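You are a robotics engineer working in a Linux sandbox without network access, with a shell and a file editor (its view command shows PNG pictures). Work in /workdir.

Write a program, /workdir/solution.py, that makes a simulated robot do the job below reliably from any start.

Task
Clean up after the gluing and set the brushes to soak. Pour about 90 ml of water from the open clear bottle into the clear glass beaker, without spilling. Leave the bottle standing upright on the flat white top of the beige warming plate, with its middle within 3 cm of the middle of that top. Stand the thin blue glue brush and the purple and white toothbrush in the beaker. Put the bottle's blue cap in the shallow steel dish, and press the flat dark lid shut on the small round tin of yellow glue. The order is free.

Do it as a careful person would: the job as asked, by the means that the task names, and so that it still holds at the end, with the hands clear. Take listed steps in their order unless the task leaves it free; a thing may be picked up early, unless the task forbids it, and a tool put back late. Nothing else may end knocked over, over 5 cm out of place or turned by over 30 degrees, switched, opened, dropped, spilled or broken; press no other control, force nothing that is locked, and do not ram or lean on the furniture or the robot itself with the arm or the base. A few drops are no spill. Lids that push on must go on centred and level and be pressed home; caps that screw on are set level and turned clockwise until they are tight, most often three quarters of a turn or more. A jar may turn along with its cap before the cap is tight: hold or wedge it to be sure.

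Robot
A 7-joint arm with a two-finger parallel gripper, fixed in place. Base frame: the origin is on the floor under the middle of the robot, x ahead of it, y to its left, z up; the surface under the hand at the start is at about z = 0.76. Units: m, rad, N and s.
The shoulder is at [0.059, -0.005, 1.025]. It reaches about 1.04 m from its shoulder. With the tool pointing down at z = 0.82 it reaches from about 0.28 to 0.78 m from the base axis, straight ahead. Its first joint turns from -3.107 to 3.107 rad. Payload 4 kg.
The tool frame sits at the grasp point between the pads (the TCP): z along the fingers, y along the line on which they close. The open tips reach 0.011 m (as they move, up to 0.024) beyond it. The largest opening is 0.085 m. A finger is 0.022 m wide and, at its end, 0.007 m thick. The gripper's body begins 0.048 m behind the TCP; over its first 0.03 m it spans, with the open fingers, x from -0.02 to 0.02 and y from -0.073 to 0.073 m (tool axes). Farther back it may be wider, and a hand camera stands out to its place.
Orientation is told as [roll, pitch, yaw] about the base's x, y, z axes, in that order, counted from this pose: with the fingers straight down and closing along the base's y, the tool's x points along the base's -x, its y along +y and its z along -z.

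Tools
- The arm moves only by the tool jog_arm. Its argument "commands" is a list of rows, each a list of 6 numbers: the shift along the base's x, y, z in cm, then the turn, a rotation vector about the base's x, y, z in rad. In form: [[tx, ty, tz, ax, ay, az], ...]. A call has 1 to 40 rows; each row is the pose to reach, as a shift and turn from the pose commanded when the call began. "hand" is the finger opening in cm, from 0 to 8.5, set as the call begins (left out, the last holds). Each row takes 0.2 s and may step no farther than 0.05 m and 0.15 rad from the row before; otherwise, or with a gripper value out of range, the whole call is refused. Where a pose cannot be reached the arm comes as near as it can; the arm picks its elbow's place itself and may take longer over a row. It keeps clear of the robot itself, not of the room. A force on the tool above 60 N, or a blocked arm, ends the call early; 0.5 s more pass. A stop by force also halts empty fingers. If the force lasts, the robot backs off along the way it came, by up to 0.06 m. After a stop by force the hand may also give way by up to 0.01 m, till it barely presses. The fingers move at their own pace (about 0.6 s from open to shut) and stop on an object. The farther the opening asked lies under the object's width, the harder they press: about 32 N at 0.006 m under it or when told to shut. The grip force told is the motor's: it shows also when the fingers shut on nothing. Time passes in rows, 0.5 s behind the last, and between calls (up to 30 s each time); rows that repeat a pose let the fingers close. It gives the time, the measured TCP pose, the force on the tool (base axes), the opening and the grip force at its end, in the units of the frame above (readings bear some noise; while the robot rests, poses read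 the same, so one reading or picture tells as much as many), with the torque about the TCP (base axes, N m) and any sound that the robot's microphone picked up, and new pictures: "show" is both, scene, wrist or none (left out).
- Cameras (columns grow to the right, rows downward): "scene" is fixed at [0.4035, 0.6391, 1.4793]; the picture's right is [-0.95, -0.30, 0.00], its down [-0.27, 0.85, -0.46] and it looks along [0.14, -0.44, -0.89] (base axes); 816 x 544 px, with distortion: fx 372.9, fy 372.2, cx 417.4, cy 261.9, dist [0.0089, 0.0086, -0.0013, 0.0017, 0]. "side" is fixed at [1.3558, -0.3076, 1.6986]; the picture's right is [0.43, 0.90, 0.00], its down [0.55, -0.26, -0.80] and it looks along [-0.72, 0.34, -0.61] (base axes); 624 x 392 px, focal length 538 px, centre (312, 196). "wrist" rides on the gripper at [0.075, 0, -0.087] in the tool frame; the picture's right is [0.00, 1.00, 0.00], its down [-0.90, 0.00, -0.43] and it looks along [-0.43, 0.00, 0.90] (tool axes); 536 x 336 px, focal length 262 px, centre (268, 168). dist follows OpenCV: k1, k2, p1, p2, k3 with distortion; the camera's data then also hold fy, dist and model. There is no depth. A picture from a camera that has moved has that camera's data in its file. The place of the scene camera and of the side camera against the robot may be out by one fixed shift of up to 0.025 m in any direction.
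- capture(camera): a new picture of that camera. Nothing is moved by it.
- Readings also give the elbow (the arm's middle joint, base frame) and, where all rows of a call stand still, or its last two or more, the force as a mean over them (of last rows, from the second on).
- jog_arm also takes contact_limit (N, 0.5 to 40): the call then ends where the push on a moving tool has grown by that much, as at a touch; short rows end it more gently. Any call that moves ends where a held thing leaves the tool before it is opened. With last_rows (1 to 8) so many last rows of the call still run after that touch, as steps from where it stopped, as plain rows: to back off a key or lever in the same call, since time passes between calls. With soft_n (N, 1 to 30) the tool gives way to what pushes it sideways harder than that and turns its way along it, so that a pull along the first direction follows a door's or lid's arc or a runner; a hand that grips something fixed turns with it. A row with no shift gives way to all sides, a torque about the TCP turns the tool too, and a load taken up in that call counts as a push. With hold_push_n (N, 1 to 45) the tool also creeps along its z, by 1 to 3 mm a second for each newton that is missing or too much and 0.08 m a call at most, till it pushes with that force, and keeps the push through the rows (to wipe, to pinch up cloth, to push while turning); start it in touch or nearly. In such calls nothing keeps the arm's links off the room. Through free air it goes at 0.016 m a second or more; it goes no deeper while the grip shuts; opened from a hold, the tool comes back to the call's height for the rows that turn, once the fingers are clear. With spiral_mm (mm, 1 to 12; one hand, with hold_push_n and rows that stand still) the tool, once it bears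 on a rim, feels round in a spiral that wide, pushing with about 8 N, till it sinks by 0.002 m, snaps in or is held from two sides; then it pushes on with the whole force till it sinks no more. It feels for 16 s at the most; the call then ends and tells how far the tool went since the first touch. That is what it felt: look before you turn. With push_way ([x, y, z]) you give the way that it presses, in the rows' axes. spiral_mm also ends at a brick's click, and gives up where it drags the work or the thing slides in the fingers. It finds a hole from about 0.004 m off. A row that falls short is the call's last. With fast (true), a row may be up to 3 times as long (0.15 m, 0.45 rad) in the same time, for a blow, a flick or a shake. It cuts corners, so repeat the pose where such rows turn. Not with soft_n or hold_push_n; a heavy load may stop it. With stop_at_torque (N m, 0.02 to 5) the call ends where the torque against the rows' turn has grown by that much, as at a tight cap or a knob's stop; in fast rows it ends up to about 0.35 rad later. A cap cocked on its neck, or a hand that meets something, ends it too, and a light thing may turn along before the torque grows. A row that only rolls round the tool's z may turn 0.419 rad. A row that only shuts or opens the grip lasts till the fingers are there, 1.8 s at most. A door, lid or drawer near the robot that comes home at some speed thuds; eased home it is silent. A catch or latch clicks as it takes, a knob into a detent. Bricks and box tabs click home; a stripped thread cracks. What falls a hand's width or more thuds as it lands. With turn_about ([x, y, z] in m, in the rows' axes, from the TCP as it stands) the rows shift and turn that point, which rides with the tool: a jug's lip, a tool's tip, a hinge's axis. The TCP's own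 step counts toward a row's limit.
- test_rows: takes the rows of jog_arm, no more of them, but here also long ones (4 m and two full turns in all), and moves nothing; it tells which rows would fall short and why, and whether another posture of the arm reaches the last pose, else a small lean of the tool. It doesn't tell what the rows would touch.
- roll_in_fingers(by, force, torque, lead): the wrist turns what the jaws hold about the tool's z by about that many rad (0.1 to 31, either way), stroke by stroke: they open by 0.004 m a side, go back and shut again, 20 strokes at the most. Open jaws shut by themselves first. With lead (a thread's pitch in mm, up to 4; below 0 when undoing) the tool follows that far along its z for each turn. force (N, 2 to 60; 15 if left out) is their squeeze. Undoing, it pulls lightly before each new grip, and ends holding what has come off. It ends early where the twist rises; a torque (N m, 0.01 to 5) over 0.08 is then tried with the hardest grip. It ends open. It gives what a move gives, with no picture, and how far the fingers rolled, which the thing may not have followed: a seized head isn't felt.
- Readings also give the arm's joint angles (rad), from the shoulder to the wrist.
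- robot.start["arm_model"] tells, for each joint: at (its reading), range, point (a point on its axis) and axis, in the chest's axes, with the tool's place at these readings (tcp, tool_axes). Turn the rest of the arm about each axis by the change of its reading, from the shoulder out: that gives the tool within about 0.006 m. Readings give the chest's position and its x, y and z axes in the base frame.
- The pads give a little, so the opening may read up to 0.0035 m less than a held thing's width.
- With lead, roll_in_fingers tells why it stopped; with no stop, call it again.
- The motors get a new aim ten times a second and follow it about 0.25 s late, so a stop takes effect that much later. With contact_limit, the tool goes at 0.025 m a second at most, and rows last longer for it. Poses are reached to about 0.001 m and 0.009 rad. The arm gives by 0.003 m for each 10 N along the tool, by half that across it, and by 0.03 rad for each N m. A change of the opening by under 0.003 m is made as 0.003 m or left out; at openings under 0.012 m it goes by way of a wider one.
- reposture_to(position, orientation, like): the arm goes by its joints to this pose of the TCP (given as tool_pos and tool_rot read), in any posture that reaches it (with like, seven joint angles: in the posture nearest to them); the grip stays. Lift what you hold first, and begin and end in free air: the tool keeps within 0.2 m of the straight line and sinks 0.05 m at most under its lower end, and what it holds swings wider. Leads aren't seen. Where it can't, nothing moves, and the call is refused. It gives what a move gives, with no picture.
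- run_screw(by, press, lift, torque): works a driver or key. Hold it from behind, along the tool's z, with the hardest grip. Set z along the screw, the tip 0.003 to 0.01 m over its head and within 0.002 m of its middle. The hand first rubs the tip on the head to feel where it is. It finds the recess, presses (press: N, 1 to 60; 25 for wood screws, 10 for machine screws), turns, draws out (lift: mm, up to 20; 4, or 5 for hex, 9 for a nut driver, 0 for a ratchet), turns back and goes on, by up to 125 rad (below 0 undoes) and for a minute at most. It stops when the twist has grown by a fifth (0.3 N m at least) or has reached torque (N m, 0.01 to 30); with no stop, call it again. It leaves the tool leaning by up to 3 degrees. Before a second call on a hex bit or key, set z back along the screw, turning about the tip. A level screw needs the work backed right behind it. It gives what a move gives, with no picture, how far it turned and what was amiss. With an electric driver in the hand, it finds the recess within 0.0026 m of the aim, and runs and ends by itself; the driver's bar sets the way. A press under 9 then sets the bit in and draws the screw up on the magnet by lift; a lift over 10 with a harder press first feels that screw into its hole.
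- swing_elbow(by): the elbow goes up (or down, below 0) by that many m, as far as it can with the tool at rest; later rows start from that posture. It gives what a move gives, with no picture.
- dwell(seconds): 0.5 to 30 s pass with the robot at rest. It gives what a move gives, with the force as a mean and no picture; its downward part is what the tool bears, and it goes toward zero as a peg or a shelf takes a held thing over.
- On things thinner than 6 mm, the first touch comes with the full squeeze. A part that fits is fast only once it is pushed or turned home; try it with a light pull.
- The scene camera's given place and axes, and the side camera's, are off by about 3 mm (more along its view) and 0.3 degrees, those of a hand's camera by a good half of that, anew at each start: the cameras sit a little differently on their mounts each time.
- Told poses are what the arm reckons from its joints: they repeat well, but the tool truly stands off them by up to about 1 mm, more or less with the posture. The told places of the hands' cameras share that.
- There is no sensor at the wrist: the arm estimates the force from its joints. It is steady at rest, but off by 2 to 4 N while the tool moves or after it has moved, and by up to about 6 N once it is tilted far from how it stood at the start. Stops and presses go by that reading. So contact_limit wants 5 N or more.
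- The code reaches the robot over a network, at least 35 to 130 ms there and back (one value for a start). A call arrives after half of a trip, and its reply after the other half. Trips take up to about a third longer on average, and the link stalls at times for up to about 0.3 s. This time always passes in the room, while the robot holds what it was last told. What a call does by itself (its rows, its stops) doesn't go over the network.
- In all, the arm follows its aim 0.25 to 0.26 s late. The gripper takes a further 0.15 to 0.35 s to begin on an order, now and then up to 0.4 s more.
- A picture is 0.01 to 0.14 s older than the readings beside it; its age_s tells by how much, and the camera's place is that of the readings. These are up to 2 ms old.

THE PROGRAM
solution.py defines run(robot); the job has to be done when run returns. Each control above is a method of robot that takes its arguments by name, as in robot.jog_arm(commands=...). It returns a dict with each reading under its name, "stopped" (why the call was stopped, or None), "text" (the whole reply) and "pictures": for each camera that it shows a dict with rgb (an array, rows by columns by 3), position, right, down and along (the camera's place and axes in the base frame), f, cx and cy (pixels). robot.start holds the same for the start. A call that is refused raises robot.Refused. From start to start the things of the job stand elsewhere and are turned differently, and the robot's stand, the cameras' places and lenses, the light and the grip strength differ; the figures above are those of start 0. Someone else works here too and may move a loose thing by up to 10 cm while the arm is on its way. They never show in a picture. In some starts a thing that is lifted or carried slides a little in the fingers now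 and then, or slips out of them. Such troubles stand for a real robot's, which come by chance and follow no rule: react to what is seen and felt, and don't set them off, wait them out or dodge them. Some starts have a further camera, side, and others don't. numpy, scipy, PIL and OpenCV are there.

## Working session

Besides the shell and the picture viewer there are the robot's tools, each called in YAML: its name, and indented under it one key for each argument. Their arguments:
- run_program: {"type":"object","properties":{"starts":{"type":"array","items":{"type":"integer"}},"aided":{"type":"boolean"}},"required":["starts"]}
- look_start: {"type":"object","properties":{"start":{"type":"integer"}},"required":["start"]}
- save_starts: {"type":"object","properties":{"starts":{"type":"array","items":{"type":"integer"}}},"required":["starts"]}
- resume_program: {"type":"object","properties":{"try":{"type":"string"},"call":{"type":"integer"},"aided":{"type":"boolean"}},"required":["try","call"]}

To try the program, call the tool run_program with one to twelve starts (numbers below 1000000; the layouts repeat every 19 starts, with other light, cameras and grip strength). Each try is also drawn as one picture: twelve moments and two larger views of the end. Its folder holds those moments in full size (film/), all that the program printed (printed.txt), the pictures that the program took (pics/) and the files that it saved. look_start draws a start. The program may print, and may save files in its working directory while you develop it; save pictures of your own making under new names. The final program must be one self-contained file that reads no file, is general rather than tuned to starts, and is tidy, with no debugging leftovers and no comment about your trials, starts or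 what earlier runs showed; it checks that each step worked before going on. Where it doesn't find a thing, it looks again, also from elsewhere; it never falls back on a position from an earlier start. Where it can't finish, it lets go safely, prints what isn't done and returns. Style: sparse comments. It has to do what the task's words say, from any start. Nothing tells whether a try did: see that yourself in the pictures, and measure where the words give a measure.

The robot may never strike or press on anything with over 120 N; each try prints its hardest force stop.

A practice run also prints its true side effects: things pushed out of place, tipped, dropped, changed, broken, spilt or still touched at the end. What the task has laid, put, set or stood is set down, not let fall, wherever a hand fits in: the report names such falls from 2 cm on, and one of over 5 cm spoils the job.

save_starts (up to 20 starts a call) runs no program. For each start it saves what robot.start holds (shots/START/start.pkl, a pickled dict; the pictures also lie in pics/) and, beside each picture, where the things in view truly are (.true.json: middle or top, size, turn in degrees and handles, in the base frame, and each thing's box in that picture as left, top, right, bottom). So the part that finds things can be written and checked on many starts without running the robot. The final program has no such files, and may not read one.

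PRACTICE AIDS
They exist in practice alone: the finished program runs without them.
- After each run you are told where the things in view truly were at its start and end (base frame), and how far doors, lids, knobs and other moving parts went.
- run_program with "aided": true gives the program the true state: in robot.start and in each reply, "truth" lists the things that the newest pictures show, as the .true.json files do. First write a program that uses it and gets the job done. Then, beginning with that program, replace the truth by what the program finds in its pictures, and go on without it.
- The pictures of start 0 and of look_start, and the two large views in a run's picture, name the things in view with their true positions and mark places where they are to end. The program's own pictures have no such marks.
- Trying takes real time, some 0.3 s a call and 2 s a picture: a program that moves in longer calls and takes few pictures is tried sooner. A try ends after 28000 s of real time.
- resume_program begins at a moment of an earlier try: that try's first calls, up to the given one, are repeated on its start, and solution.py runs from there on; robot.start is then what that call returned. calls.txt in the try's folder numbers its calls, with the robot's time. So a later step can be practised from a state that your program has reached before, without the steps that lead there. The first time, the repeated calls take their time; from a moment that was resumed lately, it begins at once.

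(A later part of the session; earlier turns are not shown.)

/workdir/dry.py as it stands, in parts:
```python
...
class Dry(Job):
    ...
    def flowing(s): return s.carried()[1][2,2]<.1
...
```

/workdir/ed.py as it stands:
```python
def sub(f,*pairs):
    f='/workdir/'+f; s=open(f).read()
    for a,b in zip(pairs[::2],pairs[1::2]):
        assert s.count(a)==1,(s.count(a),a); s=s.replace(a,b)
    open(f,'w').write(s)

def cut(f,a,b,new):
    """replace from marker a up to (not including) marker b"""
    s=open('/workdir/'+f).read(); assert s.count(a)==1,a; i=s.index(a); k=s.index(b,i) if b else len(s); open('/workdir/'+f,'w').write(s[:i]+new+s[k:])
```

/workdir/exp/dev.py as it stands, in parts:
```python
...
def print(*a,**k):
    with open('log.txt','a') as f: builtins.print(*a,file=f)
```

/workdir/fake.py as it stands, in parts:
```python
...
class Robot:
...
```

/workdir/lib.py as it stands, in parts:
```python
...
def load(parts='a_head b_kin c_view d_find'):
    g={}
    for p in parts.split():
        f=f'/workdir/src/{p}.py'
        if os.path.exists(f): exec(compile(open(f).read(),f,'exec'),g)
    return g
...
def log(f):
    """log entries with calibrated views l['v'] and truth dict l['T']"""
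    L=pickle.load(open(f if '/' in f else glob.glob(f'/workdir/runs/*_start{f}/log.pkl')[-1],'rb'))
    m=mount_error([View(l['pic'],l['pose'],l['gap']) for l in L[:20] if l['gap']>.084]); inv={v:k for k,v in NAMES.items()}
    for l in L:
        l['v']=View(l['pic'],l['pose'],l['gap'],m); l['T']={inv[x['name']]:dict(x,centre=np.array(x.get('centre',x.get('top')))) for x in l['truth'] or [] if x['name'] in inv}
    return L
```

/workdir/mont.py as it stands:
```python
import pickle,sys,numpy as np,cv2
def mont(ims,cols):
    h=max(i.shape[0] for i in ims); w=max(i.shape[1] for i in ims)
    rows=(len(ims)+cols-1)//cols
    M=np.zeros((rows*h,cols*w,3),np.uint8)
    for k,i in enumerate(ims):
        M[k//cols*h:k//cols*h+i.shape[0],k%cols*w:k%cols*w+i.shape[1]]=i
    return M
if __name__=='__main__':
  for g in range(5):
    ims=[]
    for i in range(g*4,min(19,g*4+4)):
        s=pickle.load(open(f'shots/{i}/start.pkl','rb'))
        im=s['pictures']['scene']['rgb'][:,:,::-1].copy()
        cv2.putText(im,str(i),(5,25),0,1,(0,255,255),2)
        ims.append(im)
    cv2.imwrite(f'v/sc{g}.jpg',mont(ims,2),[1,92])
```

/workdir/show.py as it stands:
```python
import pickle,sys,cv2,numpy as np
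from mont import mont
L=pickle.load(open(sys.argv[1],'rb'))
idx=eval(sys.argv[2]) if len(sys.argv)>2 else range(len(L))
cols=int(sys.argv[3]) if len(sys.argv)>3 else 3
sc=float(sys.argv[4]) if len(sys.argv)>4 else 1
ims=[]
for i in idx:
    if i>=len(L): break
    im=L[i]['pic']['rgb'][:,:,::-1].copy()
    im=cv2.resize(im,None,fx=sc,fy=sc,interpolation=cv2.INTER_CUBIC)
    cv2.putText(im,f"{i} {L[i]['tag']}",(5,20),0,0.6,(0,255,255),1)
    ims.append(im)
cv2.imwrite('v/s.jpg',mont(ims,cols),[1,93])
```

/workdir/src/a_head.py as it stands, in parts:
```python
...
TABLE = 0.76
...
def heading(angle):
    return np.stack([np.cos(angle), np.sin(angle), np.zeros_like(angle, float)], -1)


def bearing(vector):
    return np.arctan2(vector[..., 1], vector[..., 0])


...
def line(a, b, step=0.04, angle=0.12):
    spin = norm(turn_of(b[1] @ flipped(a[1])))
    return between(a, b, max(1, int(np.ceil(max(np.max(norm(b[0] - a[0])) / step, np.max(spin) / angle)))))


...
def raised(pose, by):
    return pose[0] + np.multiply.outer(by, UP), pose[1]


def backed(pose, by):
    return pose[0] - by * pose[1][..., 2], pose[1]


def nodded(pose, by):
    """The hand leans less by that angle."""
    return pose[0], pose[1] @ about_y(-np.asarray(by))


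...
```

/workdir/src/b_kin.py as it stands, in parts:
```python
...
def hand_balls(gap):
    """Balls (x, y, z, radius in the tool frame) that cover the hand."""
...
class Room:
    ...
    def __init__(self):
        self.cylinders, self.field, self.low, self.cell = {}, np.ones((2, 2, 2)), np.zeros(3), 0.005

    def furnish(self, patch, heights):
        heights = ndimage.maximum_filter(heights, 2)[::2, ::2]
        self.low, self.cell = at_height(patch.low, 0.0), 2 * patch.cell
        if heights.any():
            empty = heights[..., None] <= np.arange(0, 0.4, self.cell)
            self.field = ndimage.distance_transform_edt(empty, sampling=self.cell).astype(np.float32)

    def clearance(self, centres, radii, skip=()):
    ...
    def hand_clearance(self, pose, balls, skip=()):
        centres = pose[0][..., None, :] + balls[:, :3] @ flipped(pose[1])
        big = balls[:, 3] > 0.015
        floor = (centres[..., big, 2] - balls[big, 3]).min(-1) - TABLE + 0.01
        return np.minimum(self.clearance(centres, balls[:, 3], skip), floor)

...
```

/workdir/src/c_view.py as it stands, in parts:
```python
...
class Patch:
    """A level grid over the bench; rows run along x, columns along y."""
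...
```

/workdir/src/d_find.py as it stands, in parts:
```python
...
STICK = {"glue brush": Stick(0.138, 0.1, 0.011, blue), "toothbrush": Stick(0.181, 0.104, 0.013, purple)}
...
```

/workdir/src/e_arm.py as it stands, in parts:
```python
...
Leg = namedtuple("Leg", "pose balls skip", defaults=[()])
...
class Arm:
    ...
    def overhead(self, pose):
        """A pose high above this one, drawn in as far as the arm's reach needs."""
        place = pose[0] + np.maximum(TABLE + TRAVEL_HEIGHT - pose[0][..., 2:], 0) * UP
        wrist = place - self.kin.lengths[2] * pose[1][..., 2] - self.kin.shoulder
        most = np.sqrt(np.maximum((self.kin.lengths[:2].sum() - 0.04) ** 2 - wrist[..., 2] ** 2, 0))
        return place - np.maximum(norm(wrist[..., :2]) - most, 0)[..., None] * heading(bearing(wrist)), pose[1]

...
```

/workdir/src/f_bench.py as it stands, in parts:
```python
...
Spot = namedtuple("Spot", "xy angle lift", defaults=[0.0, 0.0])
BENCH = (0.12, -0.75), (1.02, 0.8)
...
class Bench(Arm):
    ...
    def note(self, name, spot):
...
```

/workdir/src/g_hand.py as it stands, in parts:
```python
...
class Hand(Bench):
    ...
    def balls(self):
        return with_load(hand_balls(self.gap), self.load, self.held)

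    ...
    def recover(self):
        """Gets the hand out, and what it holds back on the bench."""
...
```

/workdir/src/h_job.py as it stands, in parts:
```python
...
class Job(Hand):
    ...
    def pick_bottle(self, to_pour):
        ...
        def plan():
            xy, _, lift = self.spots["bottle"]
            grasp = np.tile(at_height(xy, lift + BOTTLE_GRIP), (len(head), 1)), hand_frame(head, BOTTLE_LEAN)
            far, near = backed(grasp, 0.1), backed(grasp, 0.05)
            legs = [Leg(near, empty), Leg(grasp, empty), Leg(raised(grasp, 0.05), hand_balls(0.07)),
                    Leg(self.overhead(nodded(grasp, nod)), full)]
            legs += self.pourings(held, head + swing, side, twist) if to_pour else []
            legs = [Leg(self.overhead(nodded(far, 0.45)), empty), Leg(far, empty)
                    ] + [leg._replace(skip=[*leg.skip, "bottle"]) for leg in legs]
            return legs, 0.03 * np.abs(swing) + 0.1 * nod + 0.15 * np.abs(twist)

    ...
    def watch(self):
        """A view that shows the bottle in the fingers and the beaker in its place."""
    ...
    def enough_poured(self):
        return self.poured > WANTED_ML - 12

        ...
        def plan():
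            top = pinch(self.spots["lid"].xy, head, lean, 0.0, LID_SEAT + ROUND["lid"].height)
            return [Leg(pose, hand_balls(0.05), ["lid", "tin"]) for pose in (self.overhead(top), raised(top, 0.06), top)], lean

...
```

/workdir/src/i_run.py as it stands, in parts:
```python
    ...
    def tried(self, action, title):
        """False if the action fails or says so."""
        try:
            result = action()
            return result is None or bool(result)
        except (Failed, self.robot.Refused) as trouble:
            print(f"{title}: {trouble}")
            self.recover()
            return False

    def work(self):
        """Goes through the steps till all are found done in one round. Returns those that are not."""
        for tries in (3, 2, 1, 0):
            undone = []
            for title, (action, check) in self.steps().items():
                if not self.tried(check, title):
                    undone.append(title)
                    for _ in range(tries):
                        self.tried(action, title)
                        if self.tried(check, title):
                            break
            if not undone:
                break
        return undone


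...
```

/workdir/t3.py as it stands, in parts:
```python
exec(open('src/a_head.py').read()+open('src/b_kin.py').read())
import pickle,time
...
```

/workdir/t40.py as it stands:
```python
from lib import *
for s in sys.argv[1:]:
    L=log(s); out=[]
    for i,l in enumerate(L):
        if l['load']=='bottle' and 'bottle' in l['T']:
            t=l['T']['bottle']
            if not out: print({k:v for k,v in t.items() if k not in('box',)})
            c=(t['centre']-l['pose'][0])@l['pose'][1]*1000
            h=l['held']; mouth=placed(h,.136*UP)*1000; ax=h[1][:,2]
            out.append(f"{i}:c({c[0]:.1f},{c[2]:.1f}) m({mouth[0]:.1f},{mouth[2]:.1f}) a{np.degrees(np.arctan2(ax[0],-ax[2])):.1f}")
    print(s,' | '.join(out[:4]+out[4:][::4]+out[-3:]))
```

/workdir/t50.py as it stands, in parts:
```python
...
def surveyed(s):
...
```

View /workdir/v/s.jpg

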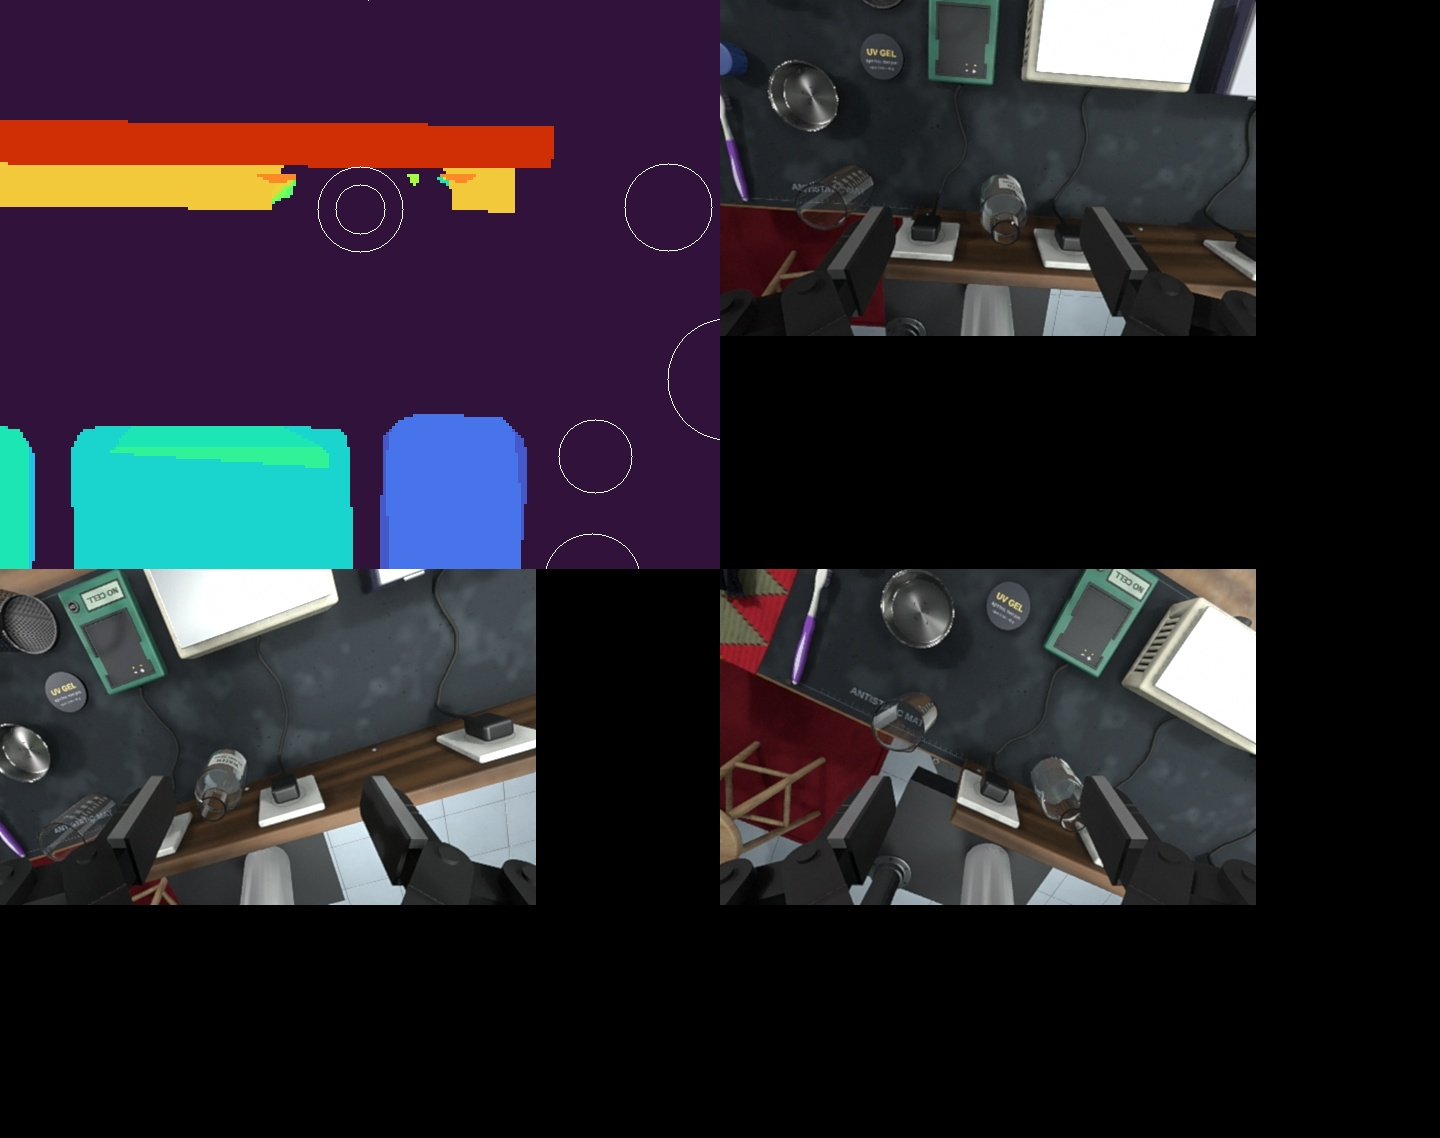

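```bash
cd /workdir && cat dry.py; cat > t51.py <<'E'
from t50 import *
j,p,h,L=surveyed('50007')
class Stop(Exception): pass
def ap(name,plan,looks=1):
    legs,cost=plan(); C=[]
    for a,b in zip(legs,legs[1:]):
        C.append(np.min([j.room.hand_clearance(q,b.balls,b.skip) for q in line(a.pose,b.pose,.02,.15)],0))
    C=np.array(C).T
    for i in np.argsort(-C.min(1))[:6]: print(i,np.degrees(bearing(legs[3].pose[1][i][:,2])).round(),(1000*C[i]).round())
    raise Stop
j.approach=ap; j.grip=lambda g:None
try: j.pick_bottle(False)
except Stop: pass
E
python3 t51.py
```

```text
exec(open('/workdir/fake.py').read())
import lib,os
if not os.path.exists('fix.pkl'):
    V,T=lib.scan(lib.SCANS[5]); P=Patch(*BENCH,.0025); pl=np.array(T['plate']['centre'][:2])
    mv=[(T[k]['centre'][:2],ROUND[k].radius) for k in ROUND]+[(np.array(T[k]['centre'][:2])+s*heading(np.radians(T[k]['yaw']))[:2],.007) for k in STICK for s in np.linspace(-.5,.5,12)*STICK[k].length]
    H=fixtures(V,P,mv,pl[0]-.15); rel=P.places()-pl
    H[rel[...,0]<-.24]=0; H[(rel[...,0]<-.291)&(rel[...,0]>-.327)&(rel[...,1]<.293)&(rel[...,1]>-.43)]=.176
    for dy in (.23,.03,-.24): H[(rel[...,0]<-.258)&(rel[...,0]>=-.291)&(abs(rel[...,1]-dy)<.024)]=.132
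    pickle.dump((H,pl),open('fix.pkl','wb'))
H0,PL0=pickle.load(open('fix.pkl','rb'))
rel=Patch(*BENCH,.0025).places()-PL0-[.063,.51]
H0[np.abs(rel).max(-1)<.06]=0
def layout(n):
    T={}
    for f in glob.glob(f'shots/{n}/pics/*.true.json'):
        d=json.load(open(f))
        for x in (d if isinstance(d,list) else d.get('things',d)): T[x['name']]=x
    pl=np.array(T['warming plate'].get('centre',T['warming plate'].get('top'))[:2]); S={'pot':Spot(pl+[.058,.318]),'dispenser':Spot(pl+[.063,.51]),'lid':Spot(pl+[-.047,.32])}
    for k,v in lib.NAMES.items():
        if v in T and k!='plate':
            c=np.array(T[v]['centre'][:2]); a=np.radians(T[v]['yaw'])
            S[k]=Spot(c-STICK[k].length/2*heading(a)[:2],a) if k in STICK else Spot(c)
    return pl,S
class Dry(Job):
    def look(s): return None
    def confirm(s,n): return True
    def close_on(s,n,*a):
        s.robot.width=STICK[n].width if n in STICK else 2*ROUND[n].radius; super().close_on(n,*a)
    def release(s,*a): s.robot.width=0; super().release(*a)
    def ways(s,legs,cost,from_here=False):
        for i,p,q,sc in super().ways(legs,cost,from_here):
            ll=([legs[0]._replace(pose=s.pose)] if from_here else [])+[l._replace(pose=take(l.pose,i)) for l in legs]
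            c=min(s.room.hand_clearance(x,b.balls,b.skip) for a,b in zip(ll,ll[1:]) for x in line(a.pose,b.pose,.02,.15))
            s.info=(i,round(float(c)*1000),round(float(s.rehearse(q[None],route([l.pose for l in ll]))[0][0]),2)); yield i,p,q,sc
    def refit(s,v): pass
    def press_lid(s): pass
    def fit(s): pass
    def inspect(s,p): super().inspect(p)
    def set_out(s,*a,**k):
        keep=[]
        if len(a)>2: f=a[2]; a=(*a[:2],lambda i:(keep.append(s.info),f(i))[1])
        r=super().set_out(*a,**k); s.log.append(keep[-1] if keep else s.info); s.last_index=r[0]; return r
    def flowing(s): return s.carried()[1][2,2]<.1
def make(n,rng=None,cls=Dry):
    pl,S=layout(n); j=cls(Robot()); j.plate=pl; j.log=[]; P=Patch(*BENCH,.0025)
    H=ndimage.shift(H0,np.round((pl-PL0)/P.cell),order=0); j.room.furnish(P,H)
    for k,s in S.items(): j.note(k,s)
    if rng is not None:
        for k in rng.permutation([k for k in S if k not in('pot','dispenser')]):
            for _ in range(30):
                s=Spot(S[k].xy+rng.uniform(.04,.1)*heading(rng.uniform(0,6.3))[:2],S[k].angle+(k in STICK)*rng.uniform(-.5,.5)); j.note(k,s)
                c=np.array([[*xy,TABLE+.008] for xy,r,_ in j.room.cylinders[k]]); r=np.array([r for _,r,_ in j.room.cylinders[k]])
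                if min(j.room.clearance(c[i:i+1]+[[0,0,0]],r[i],[k]) for i in range(len(c)))>.012 and (c[:,0]-r).min()>pl[0]-.315: break
            else: j.note(k,S[k])
    return j

def gauge(*a): return 90.
def fit_ring(v,xy,*a): return xy
24 180.0 [48. 37.  7.  5. -0.]
22 165.0 [47. 23. -1.  5.  1.]
23 165.0 [47. 23. -1.  5. -0.]
25 180.0 [48. 37.  7.  5. -1.]
26 -165.0 [53. 24. -2.  2.  1.]
27 -165.0 [53. 24. -2.  2. -0.]
```

```bash
cd /workdir && cat > /tmp/p.py <<'E'
import sys; sys.path.insert(0,'/workdir')
from ed import *
sub('src/h_job.py','''            far, near = backed(grasp, 0.1), backed(grasp, 0.05)
            legs = [Leg(near, empty), Leg(grasp, empty), Leg(raised(grasp, 0.05), hand_balls(0.07)),
                    Leg(self.overhead(nodded(grasp, nod)), full)]
''','''            far, near, lifted = backed(grasp, 0.1), backed(grasp, 0.05), raised(backed(grasp, 0.018), 0.04)
            legs = [Leg(near, empty), Leg(grasp, empty), Leg(lifted, hand_balls(0.07)),
                    Leg(self.overhead(nodded(lifted, nod)), full)]
''')
sub('src/b_kin.py','''        self.cylinders, self.field, self.low, self.cell = {}, np.ones((2, 2, 2)), np.zeros(3), 0.005
''','''        self.cylinders, self.field, self.low, self.cell = {}, np.ones((2, 2, 2)), np.zeros(3), 0.005
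        self.leeway = 0.0
''','return np.minimum(self.clearance(centres, balls[:, 3], skip), floor)','return np.minimum(self.clearance(centres, balls[:, 3], skip) + self.leeway, floor)')
E
python3 /tmp/p.py; cat > mkrooms.py <<'E'
from t50 import *
os.makedirs('rooms',exist_ok=True)
for f in sorted(glob.glob('runs/01[4-9]_start*/log.pkl')+glob.glob('runs/0[2-9]?_start*/log.pkl'))[int(sys.argv[1])::2]:
    s=f.split('start')[1].split('/')[0]
    if os.path.exists(f'rooms/{s}.pkl'): continue
    try: j,p,h,L=surveyed(f)
    except Exception as e: print(s,e); continue
    pickle.dump(({k:tuple(v) for k,v in j.spots.items()},h,j.plate),open(f'rooms/{s}.pkl','wb'))
E
(OMP_NUM_THREADS=1 python3 mkrooms.py 0 & OMP_NUM_THREADS=1 python3 mkrooms.py 1; wait); ls rooms | wc -l; cat fake.py
```

```text
33
"""Offline dry run: a kinematic stand-in for the robot; the things are where the scan says."""
import sys,pickle,glob,json,traceback,time,numpy as np
src=''.join(open(f).read() for f in sorted(glob.glob('/workdir/src/[a-z]_*.py')))
exec(compile(src,'all','exec'))
START=pickle.load(open('/workdir/shots/0/start.pkl','rb'))
class Robot:
    class Refused(Exception): pass
    def __init__(s):
        s.start=START; s.k=Kinematics(START); s.q=np.array(START['joint angles']); s.gap=.085; s.t=0; s.width=0
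        p,r,_,_=s.k.forward(s.q[None]); s.pose=(p[0],r[0])
    def reply(s,stopped=None):
        return {'tool_pos':s.pose[0],'tool_rot':Rotation.from_matrix(s.pose[1]@TOOL_DOWN).as_euler('xyz'),'joint angles':s.q,'finger_gap':s.gap,'finger_force':30,'stopped':stopped,'text':'','t':s.t}
    def jog_arm(s,commands,hand=None,**o):
        p0,r0=s.pose
        if hand is not None: s.gap=max(hand/100,s.width)
        for c in commands:
            s.pose=(p0+np.array(c[:3])/100,turn(np.array(c[3:]))@r0); q,e,_=s.k.track(s.q[None],s.pose); s.q=q[0]; s.t+=.2
            if e[0]>.003 or s.k.slack(s.q)<0: print('   SHORT',e,s.q.round(2)); return s.reply('short')
        return s.reply()
    def reposture_to(s,position,orientation,like):
        s.pose=(np.array(position),Rotation.from_euler('xyz',orientation).as_matrix()@TOOL_DOWN); s.q=np.array(like); s.t+=3; return s.reply()
    def dwell(s,seconds): s.t+=seconds; return s.reply()
```

```bash
cd /workdir && cat > /tmp/p.py <<'E'
import sys; sys.path.insert(0,'/workdir')
from ed import *
sub('src/i_run.py','''            print(f"{title}: {trouble}")
            self.recover()
''','''            print(f"{title}: {trouble}")
            self.recover()
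            if isinstance(trouble, NoWay):
                self.room.leeway = min(self.room.leeway + 0.003, 0.006)
''','''                if not self.tried(check, title):
                    undone.append(title)
                    for _ in range(tries):
''','''                self.room.leeway = 0.0
                if not self.tried(check, title):
                    undone.append(title)
                    waits = title.startswith("stand") and tries > 1 and not self.enough_poured()
                    for _ in range(0 if waits else tries):
''')
s=open('dry.py').read()
s=s.replace("    def flowing(s)","    def watch(s): pass\n    def flowing(s)")
open('dry.py','w').write(s)
E
python3 /tmp/p.py; cat > t52.py <<'E'
"""t52.py seed count [things]: dry runs on real surveyed rooms with one thing moved"""
exec(open('dry.py').read())
ROOMS=sorted(glob.glob('rooms/*.pkl'))
def room(f):
    S,H,pl=pickle.load(open(f,'rb')); j=Dry(Robot()); j.plate=pl; j.log=[]; j.room.furnish(Patch(*BENCH,.0025),H)
    for k,s in S.items(): j.note(k,Spot(*s))
    return j
def shove(j,k,rng):
    home=j.spots[k]; ground=list(j.ground)
    for _ in range(60):
        s=Spot(home.xy+rng.uniform(.04,.1)*heading(rng.uniform(0,6.3))[:2],home.angle+(k in STICK)*rng.uniform(-.5,.5)); j.ground=list(ground); j.note(k,s)
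        c=np.array([[*xy,TABLE+.008] for xy,r,_ in j.room.cylinders[k]]); r=np.array([r for _,r,_ in j.room.cylinders[k]])
        if min(j.room.clearance(c[i:i+1],r[i],[k]) for i in range(len(c)))>.008 and (c[:,0]-r).min()>j.plate[0]-.315: return
    j.note(k,home)
STEPS={'bottle':'wp','beaker':'wpgt','cap':'c','dish':'c','tin':'l','lid':'l','glue brush':'g','toothbrush':'gt'}
def trial(f,k,seed,which=None):
    j=room(f); rng=np.random.default_rng(seed)
    if k: shove(j,k,rng)
    steps=dict(w=(j.pour,()),p=(j.park_bottle,()),c=(j.stow_cap,()),l=(j.shut_tin,()),g=(j.soak,('glue brush',)),t=(j.soak,('toothbrush',)))
    which=which or STEPS[k]; out=[]; bad=False; where=k and (j.spots[k].xy-j.plate).round(3)
    if 'w' not in which: j.note('bottle',Spot(j.plate,0,.074))
    if 'c' not in which and 'w' not in which: j.note('cap',Spot(j.spots['dish'].xy,0,.008))
    for c in which:
        fn,a=steps[c]
        for lee in (0,.003,.006):
            j.log=[]; j.room.leeway=lee
            try: fn(*a); out.append(f"{c}{'+'*int(lee/.003)}{min(x[1] for x in j.log)-int(lee*1000)}"); break
            except Failed as e:
                n=len(j.log)
                try: j.recover()
                except Exception as x: out.append(f'RECOVER {x!r}')
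                j.stale.clear()
        else: out.append(f'{c} FAIL@{n}'); bad=True
    return f"{f[6:-4]}(L{int(f[6:-4])%19}) {k} {seed} {where} "+' '.join(out)
if __name__=='__main__':
    seed,count=int(sys.argv[1]),int(sys.argv[2]); names=sys.argv[3].split(',') if len(sys.argv)>3 else list(STEPS)
    if names==['none']:
        for f in ROOMS[seed::2]: print(trial(f,None,0,'wpclgt'),flush=True)
    else:
      for n in range(seed,seed+count):
        rng=np.random.default_rng(n); print(trial(ROOMS[rng.integers(len(ROOMS))],names[n%len(names)],n),flush=True)
E
export OMP_NUM_THREADS=1; time (timeout 570 python3 t52.py 0 0 none > /tmp/o0 2>&1 & timeout 570 python3 t52.py 1 0 none >/tmp/o1 2>&1; wait); cat /tmp/o0 /tmp/o1 | sed 's/None 0 None//' | paste - -
```

```text
114(L0)  w21 p49 c30 l25 g7 t27	116(L2)  w22 p50 c30 l24 g0 t27
118(L4)  w28 p50 c30 l21 g12 t9	120(L6)  w33 p60 c30 l24 g4 t23
122(L8)  w28 p60 c30 l27 g12 t27	124(L10)  w28 p55 c28 l19 g12 t3
126(L12)  w12 p69 c27 l20 g12 t23	128(L14)  w33 p60 c30 l18 g7 t9
130(L16)  w29 p49 c16 l21 g9 t5	132(L18)  w5 p51 c26 l5 g9 t27
138(L5)  w13 p49 c24 l4 g12 t22	50001(L12)  w10 p48 c27 l20 g12 t23
50003(L14)  w33 p60 c30 l19 g7 t9	50005(L16)  w27 p49 c17 l22 g9 t3
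50007(L18)  w7 p52 c25 l5 g9 t27	50009(L1)  w20 p51 c26 l19 g13 t25
50011(L3)  w28 p60 c25 l24 g9 t27	115(L1)  w19 p51 c26 l22 g12 t24
117(L3)  w29 p49 c24 l24 g9 t27	119(L5)  w13 p49 c25 l1 g12 t21
121(L7)  w5 p66 c26 l26 g9 t25	123(L9)  w29 p56 c23 l10 g12 t23
125(L11)  w36 p69 c28 l25 g17 t27	127(L13)  w20 p61 c28 l20 g9 t27
129(L15)  w35 p43 c26 l23 g3 t8	131(L17)  w29 p57 c24 l19 g9 t26
134(L1)  w17 p53 c26 l21 g12 t25	50000(L11)  w36 p61 c28 l24 g12 t27
50002(L13)  w19 p53 c28 l25 g15 t27	50004(L15)  w35 p49 c26 l21 g6 t7
50006(L17)  w30 p49 c24 l19 g9 t25	50008(L0)  w23 p50 c30 l27 g7 t27
50010(L2)  w23 p55 c30 l23 g1 t27	
real	5m19.848s
user	10m19.079s
sys	0m4.549s
```

```bash
cd /workdir && export OMP_NUM_THREADS=1; (timeout 570 python3 t52.py 0 200 > /tmp/o0 2>&1 & timeout 570 python3 t52.py 1000 200 >/tmp/o1 2>&1; wait); cat /tmp/o0 /tmp/o1 | wc -l; cat /tmp/o0 /tmp/o1 | grep -E "FAIL|\+|RECOVER|SHORT|Error"
```

```text
219
117(L3) glue brush 30 [0.055 0.63 ] g FAIL@0
130(L16) glue brush 46 [0.35  0.314] g FAIL@0
115(L1) glue brush 94 [0.04  0.554] g++-4
134(L1) tin 1028 [0.147 0.317] l+-3
50001(L12) bottle 1056 [-0.272  0.398] w+-1 p48
134(L1) beaker 1081 [-0.214  0.319] w++-5 p53 g12 t24
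50002(L13) glue brush 1086 [0.185 0.644] g FAIL@0
```

```bash
cd /workdir && for s in 50005 50000 50006; do echo == $s; grep -E "held|refit|got|jog" runs/017_start$s/log.txt | cut -c1-150 | head -12; done; python3 t40.py 50005 | tail -1 | cut -c1-400;  python3 show.py runs/017_start50005/log.pkl "[21,22,23,24,25,54]" 3 1
```

```text
== 50005
  got bottle 93.4 0.0695 35.6
  held 22 bottle true-exp (tool mm) [-19.   -0.3  13.1] 0.0693 35.7
  refit 22 True [-19.2  -0.5  13.2] [ 0.    -0.003  0.   ]
  jog 217.0 to [ 0.4956 -0.0796  0.9172] at [0.4955, -0.0798, 0.9258] load z 0.8346 F [-0.2, 0.5, -6.2] 0.0693 35.6 stopped in row 10: the force on th
  got cap 272.5 0.0468 35.2
  held 62 cap true-exp (tool mm) [ 1.   0.1 -1. ] 0.0468 34.9
  jog 289.9 to [0.4152 0.3725 0.7917] at [0.4154, 0.3727, 0.7997] load z 0.768 F [1.0, -0.3, -0.1] 0.0468 35.2 stopped in row 11: the force on the too
  got lid 321.5 0.0632 35.5
  held 66 lid true-exp (tool mm) [1.3 0.3 0.7] 0.0632 34.7
  refit 66 True [-0.4  0.4  1.2] [0. 0. 0.]
  jog 344.6 to [0.771  0.4016 0.7979] at [0.7709, 0.4016, 0.7977] load z None F [0.2, -1.0, -1.0] 0.08 0.0  : snap
  got glue brush 393.2 0.012 35.8
== 50000
  got bottle 100.0 0.0683 37.2
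  held 54 bottle true-exp (tool mm) [-3.1  1.1  4.6] 0.0672 33.6
  refit 54 True [-7.3 -0.1  0.3] [-0.     0.061 -0.   ]
  jog 214.9 to [ 0.496  -0.0817  0.9004] at [0.496, -0.0812, 0.9085] load z 0.8341 F [-0.3, 1.7, -3.2] 0.0672 33.9 stopped in row 10: the force on the
  got cap 268.6 0.0455 37.7
  held 60 cap true-exp (tool mm) [ 0.1 -1.  -0.2] 0.0455 37.8
  jog 280.8 to [0.3644 0.3801 0.7915] at [0.3643, 0.3801, 0.8012] load z 0.7697 F [0.2, 0.3, 1.3] 0.0455 37.9 stopped in row 9: the force on the tool 
  got lid 311.5 0.0633 37.5
  held 64 lid true-exp (tool mm) [ 0.6 -0.8  2.5] 0.0621 34.1
  refit 64 True [-0.5  0.3  2.7] [0. 0. 0.]
  jog 331.6 to [0.7222 0.2924 0.7853] at [0.7229, 0.2925, 0.7983] load z 0.7731 F [-6.6, -0.3, 15.1] 0.0621 34.8  : snap
  got glue brush 360.6 0.0115 38.2
== 50006
  got bottle 106.7 0.0689 38.8
  refit 52 True [-1.7 -0.  -1.2] [0.    0.032 0.   ]
  held 53 bottle true-exp (tool mm) [-3.6 -0.1  3.4] 0.0675 38.2
  refit 53 True [-5.6  0.3 -0.7] [0.    0.058 0.   ]
  held 54 bottle true-exp (tool mm) [-5.7  0.3  5.3] 0.0672 38.3
  refit 54 True [-9.1 -0.3  0.4] [0.    0.051 0.   ]
  jog 227.9 to [ 0.5973 -0.1288  0.9057] at [0.5968, -0.1283, 0.9152] load z 0.8355 F [-0.9, 0.7, -2.6] 0.0672 38.3 stopped in row 10: the force on th
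  got cap 285.3 0.0467 38.8
  held 60 cap true-exp (tool mm) [1.2 0.4 0.4] 0.0467 38.8
  jog 302.6 to [0.4854 0.3149 0.7905] at [0.4853, 0.3145, 0.7998] load z 0.7693 F [-1.9, 1.1, 1.0] 0.0467 39.0 stopped in row 10: the force on the too
  got lid 332.1 0.0632 39.3
  held 64 lid true-exp (tool mm) [ 0.3  0.4 -0.3] 0.0632 39.1
50005 22:c(-18.9,13.0) m(55.8,-39.1) a55.0 | 23:c(-18.4,13.9) m(36.6,-25.9) a55.2 | 24:c(-18.2,13.8) m(36.6,-25.9) a55.2 | 25:c(-18.4,13.7) m(36.6,-25.9) a55.2 | 26:c(-18.4,13.7) m(36.6,-25.9) a55.2 | 30:c(-18.4,13.7) m(36.6,-25.9) a55.2 | 34:c(-18.4,13.6) m(36.6,-25.9) a55.2 | 38:c(-19.1,13.7) m(36.6,-25.9) a55.2 | 42:c(-18.0,13.1) m(36.6,-25.9) a55.2 | 46:c(-18.7,14.2) m(36.6,-25.9) a55.2 | 50:c
```

View /workdir/v/s.jpg

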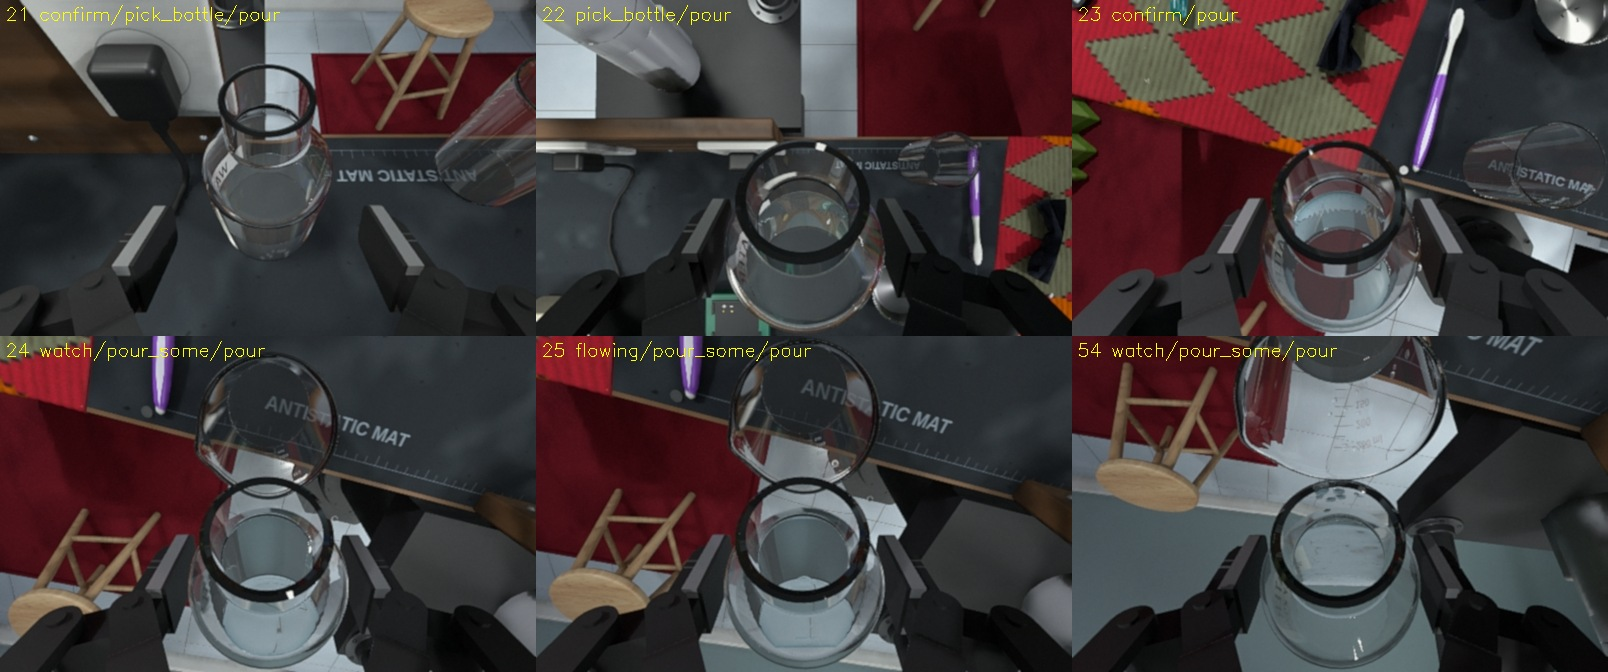

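```bash
cd /workdir && ls && wc -l src/*.py && cat b.sh build.sh
```

```text
__pycache__
b.sh
bak
build.sh
dry.py
ed.py
exp
fake.py
fix.pkl
gauge.pkl
lg.sh
lib.py
mkrooms.py
mont.py
o1.txt
o2.txt
pics
pv.py
rooms
runs
shots
show.py
sm.py
solution.py
src
start0
t1.py
t10.py
t11.py
t12.py
t13.py
t14.py
t15.py
t16.py
t17.py
t18.py
t19.py
t2.py
t20.py
t21.py
t22.py
t23.py
t24.py
t25.py
t26.py
t27.py
t28.py
t29.py
t3.py
t30.py
t31.py
t32.py
t4.py
t40.py
t41.py
t42.py
t43.py
t44.py
t45.py
t46.py
t47.py
t48.py
t49.py
t5.py
t50.py
t51.py
t52.py
t6.py
t7.py
t8.py
t9.py
tin.pkl
v
zoom.py
  136 src/a_head.py
  118 src/b_kin.py
   99 src/base0.py
  116 src/c_view.py
  403 src/d_find.py
  127 src/e_arm.py
  222 src/f_bench.py
  161 src/g_hand.py
  324 src/h_job.py
   47 src/i_run.py
 1753 total
#!/bin/bash
cd /workdir; ./build.sh src/[a-z]_*.py exp/dev.py exp/e8.py "$@"
#!/bin/bash
cd /workdir; cat "$@" > solution.py; python3 -m py_compile solution.py && echo built
```

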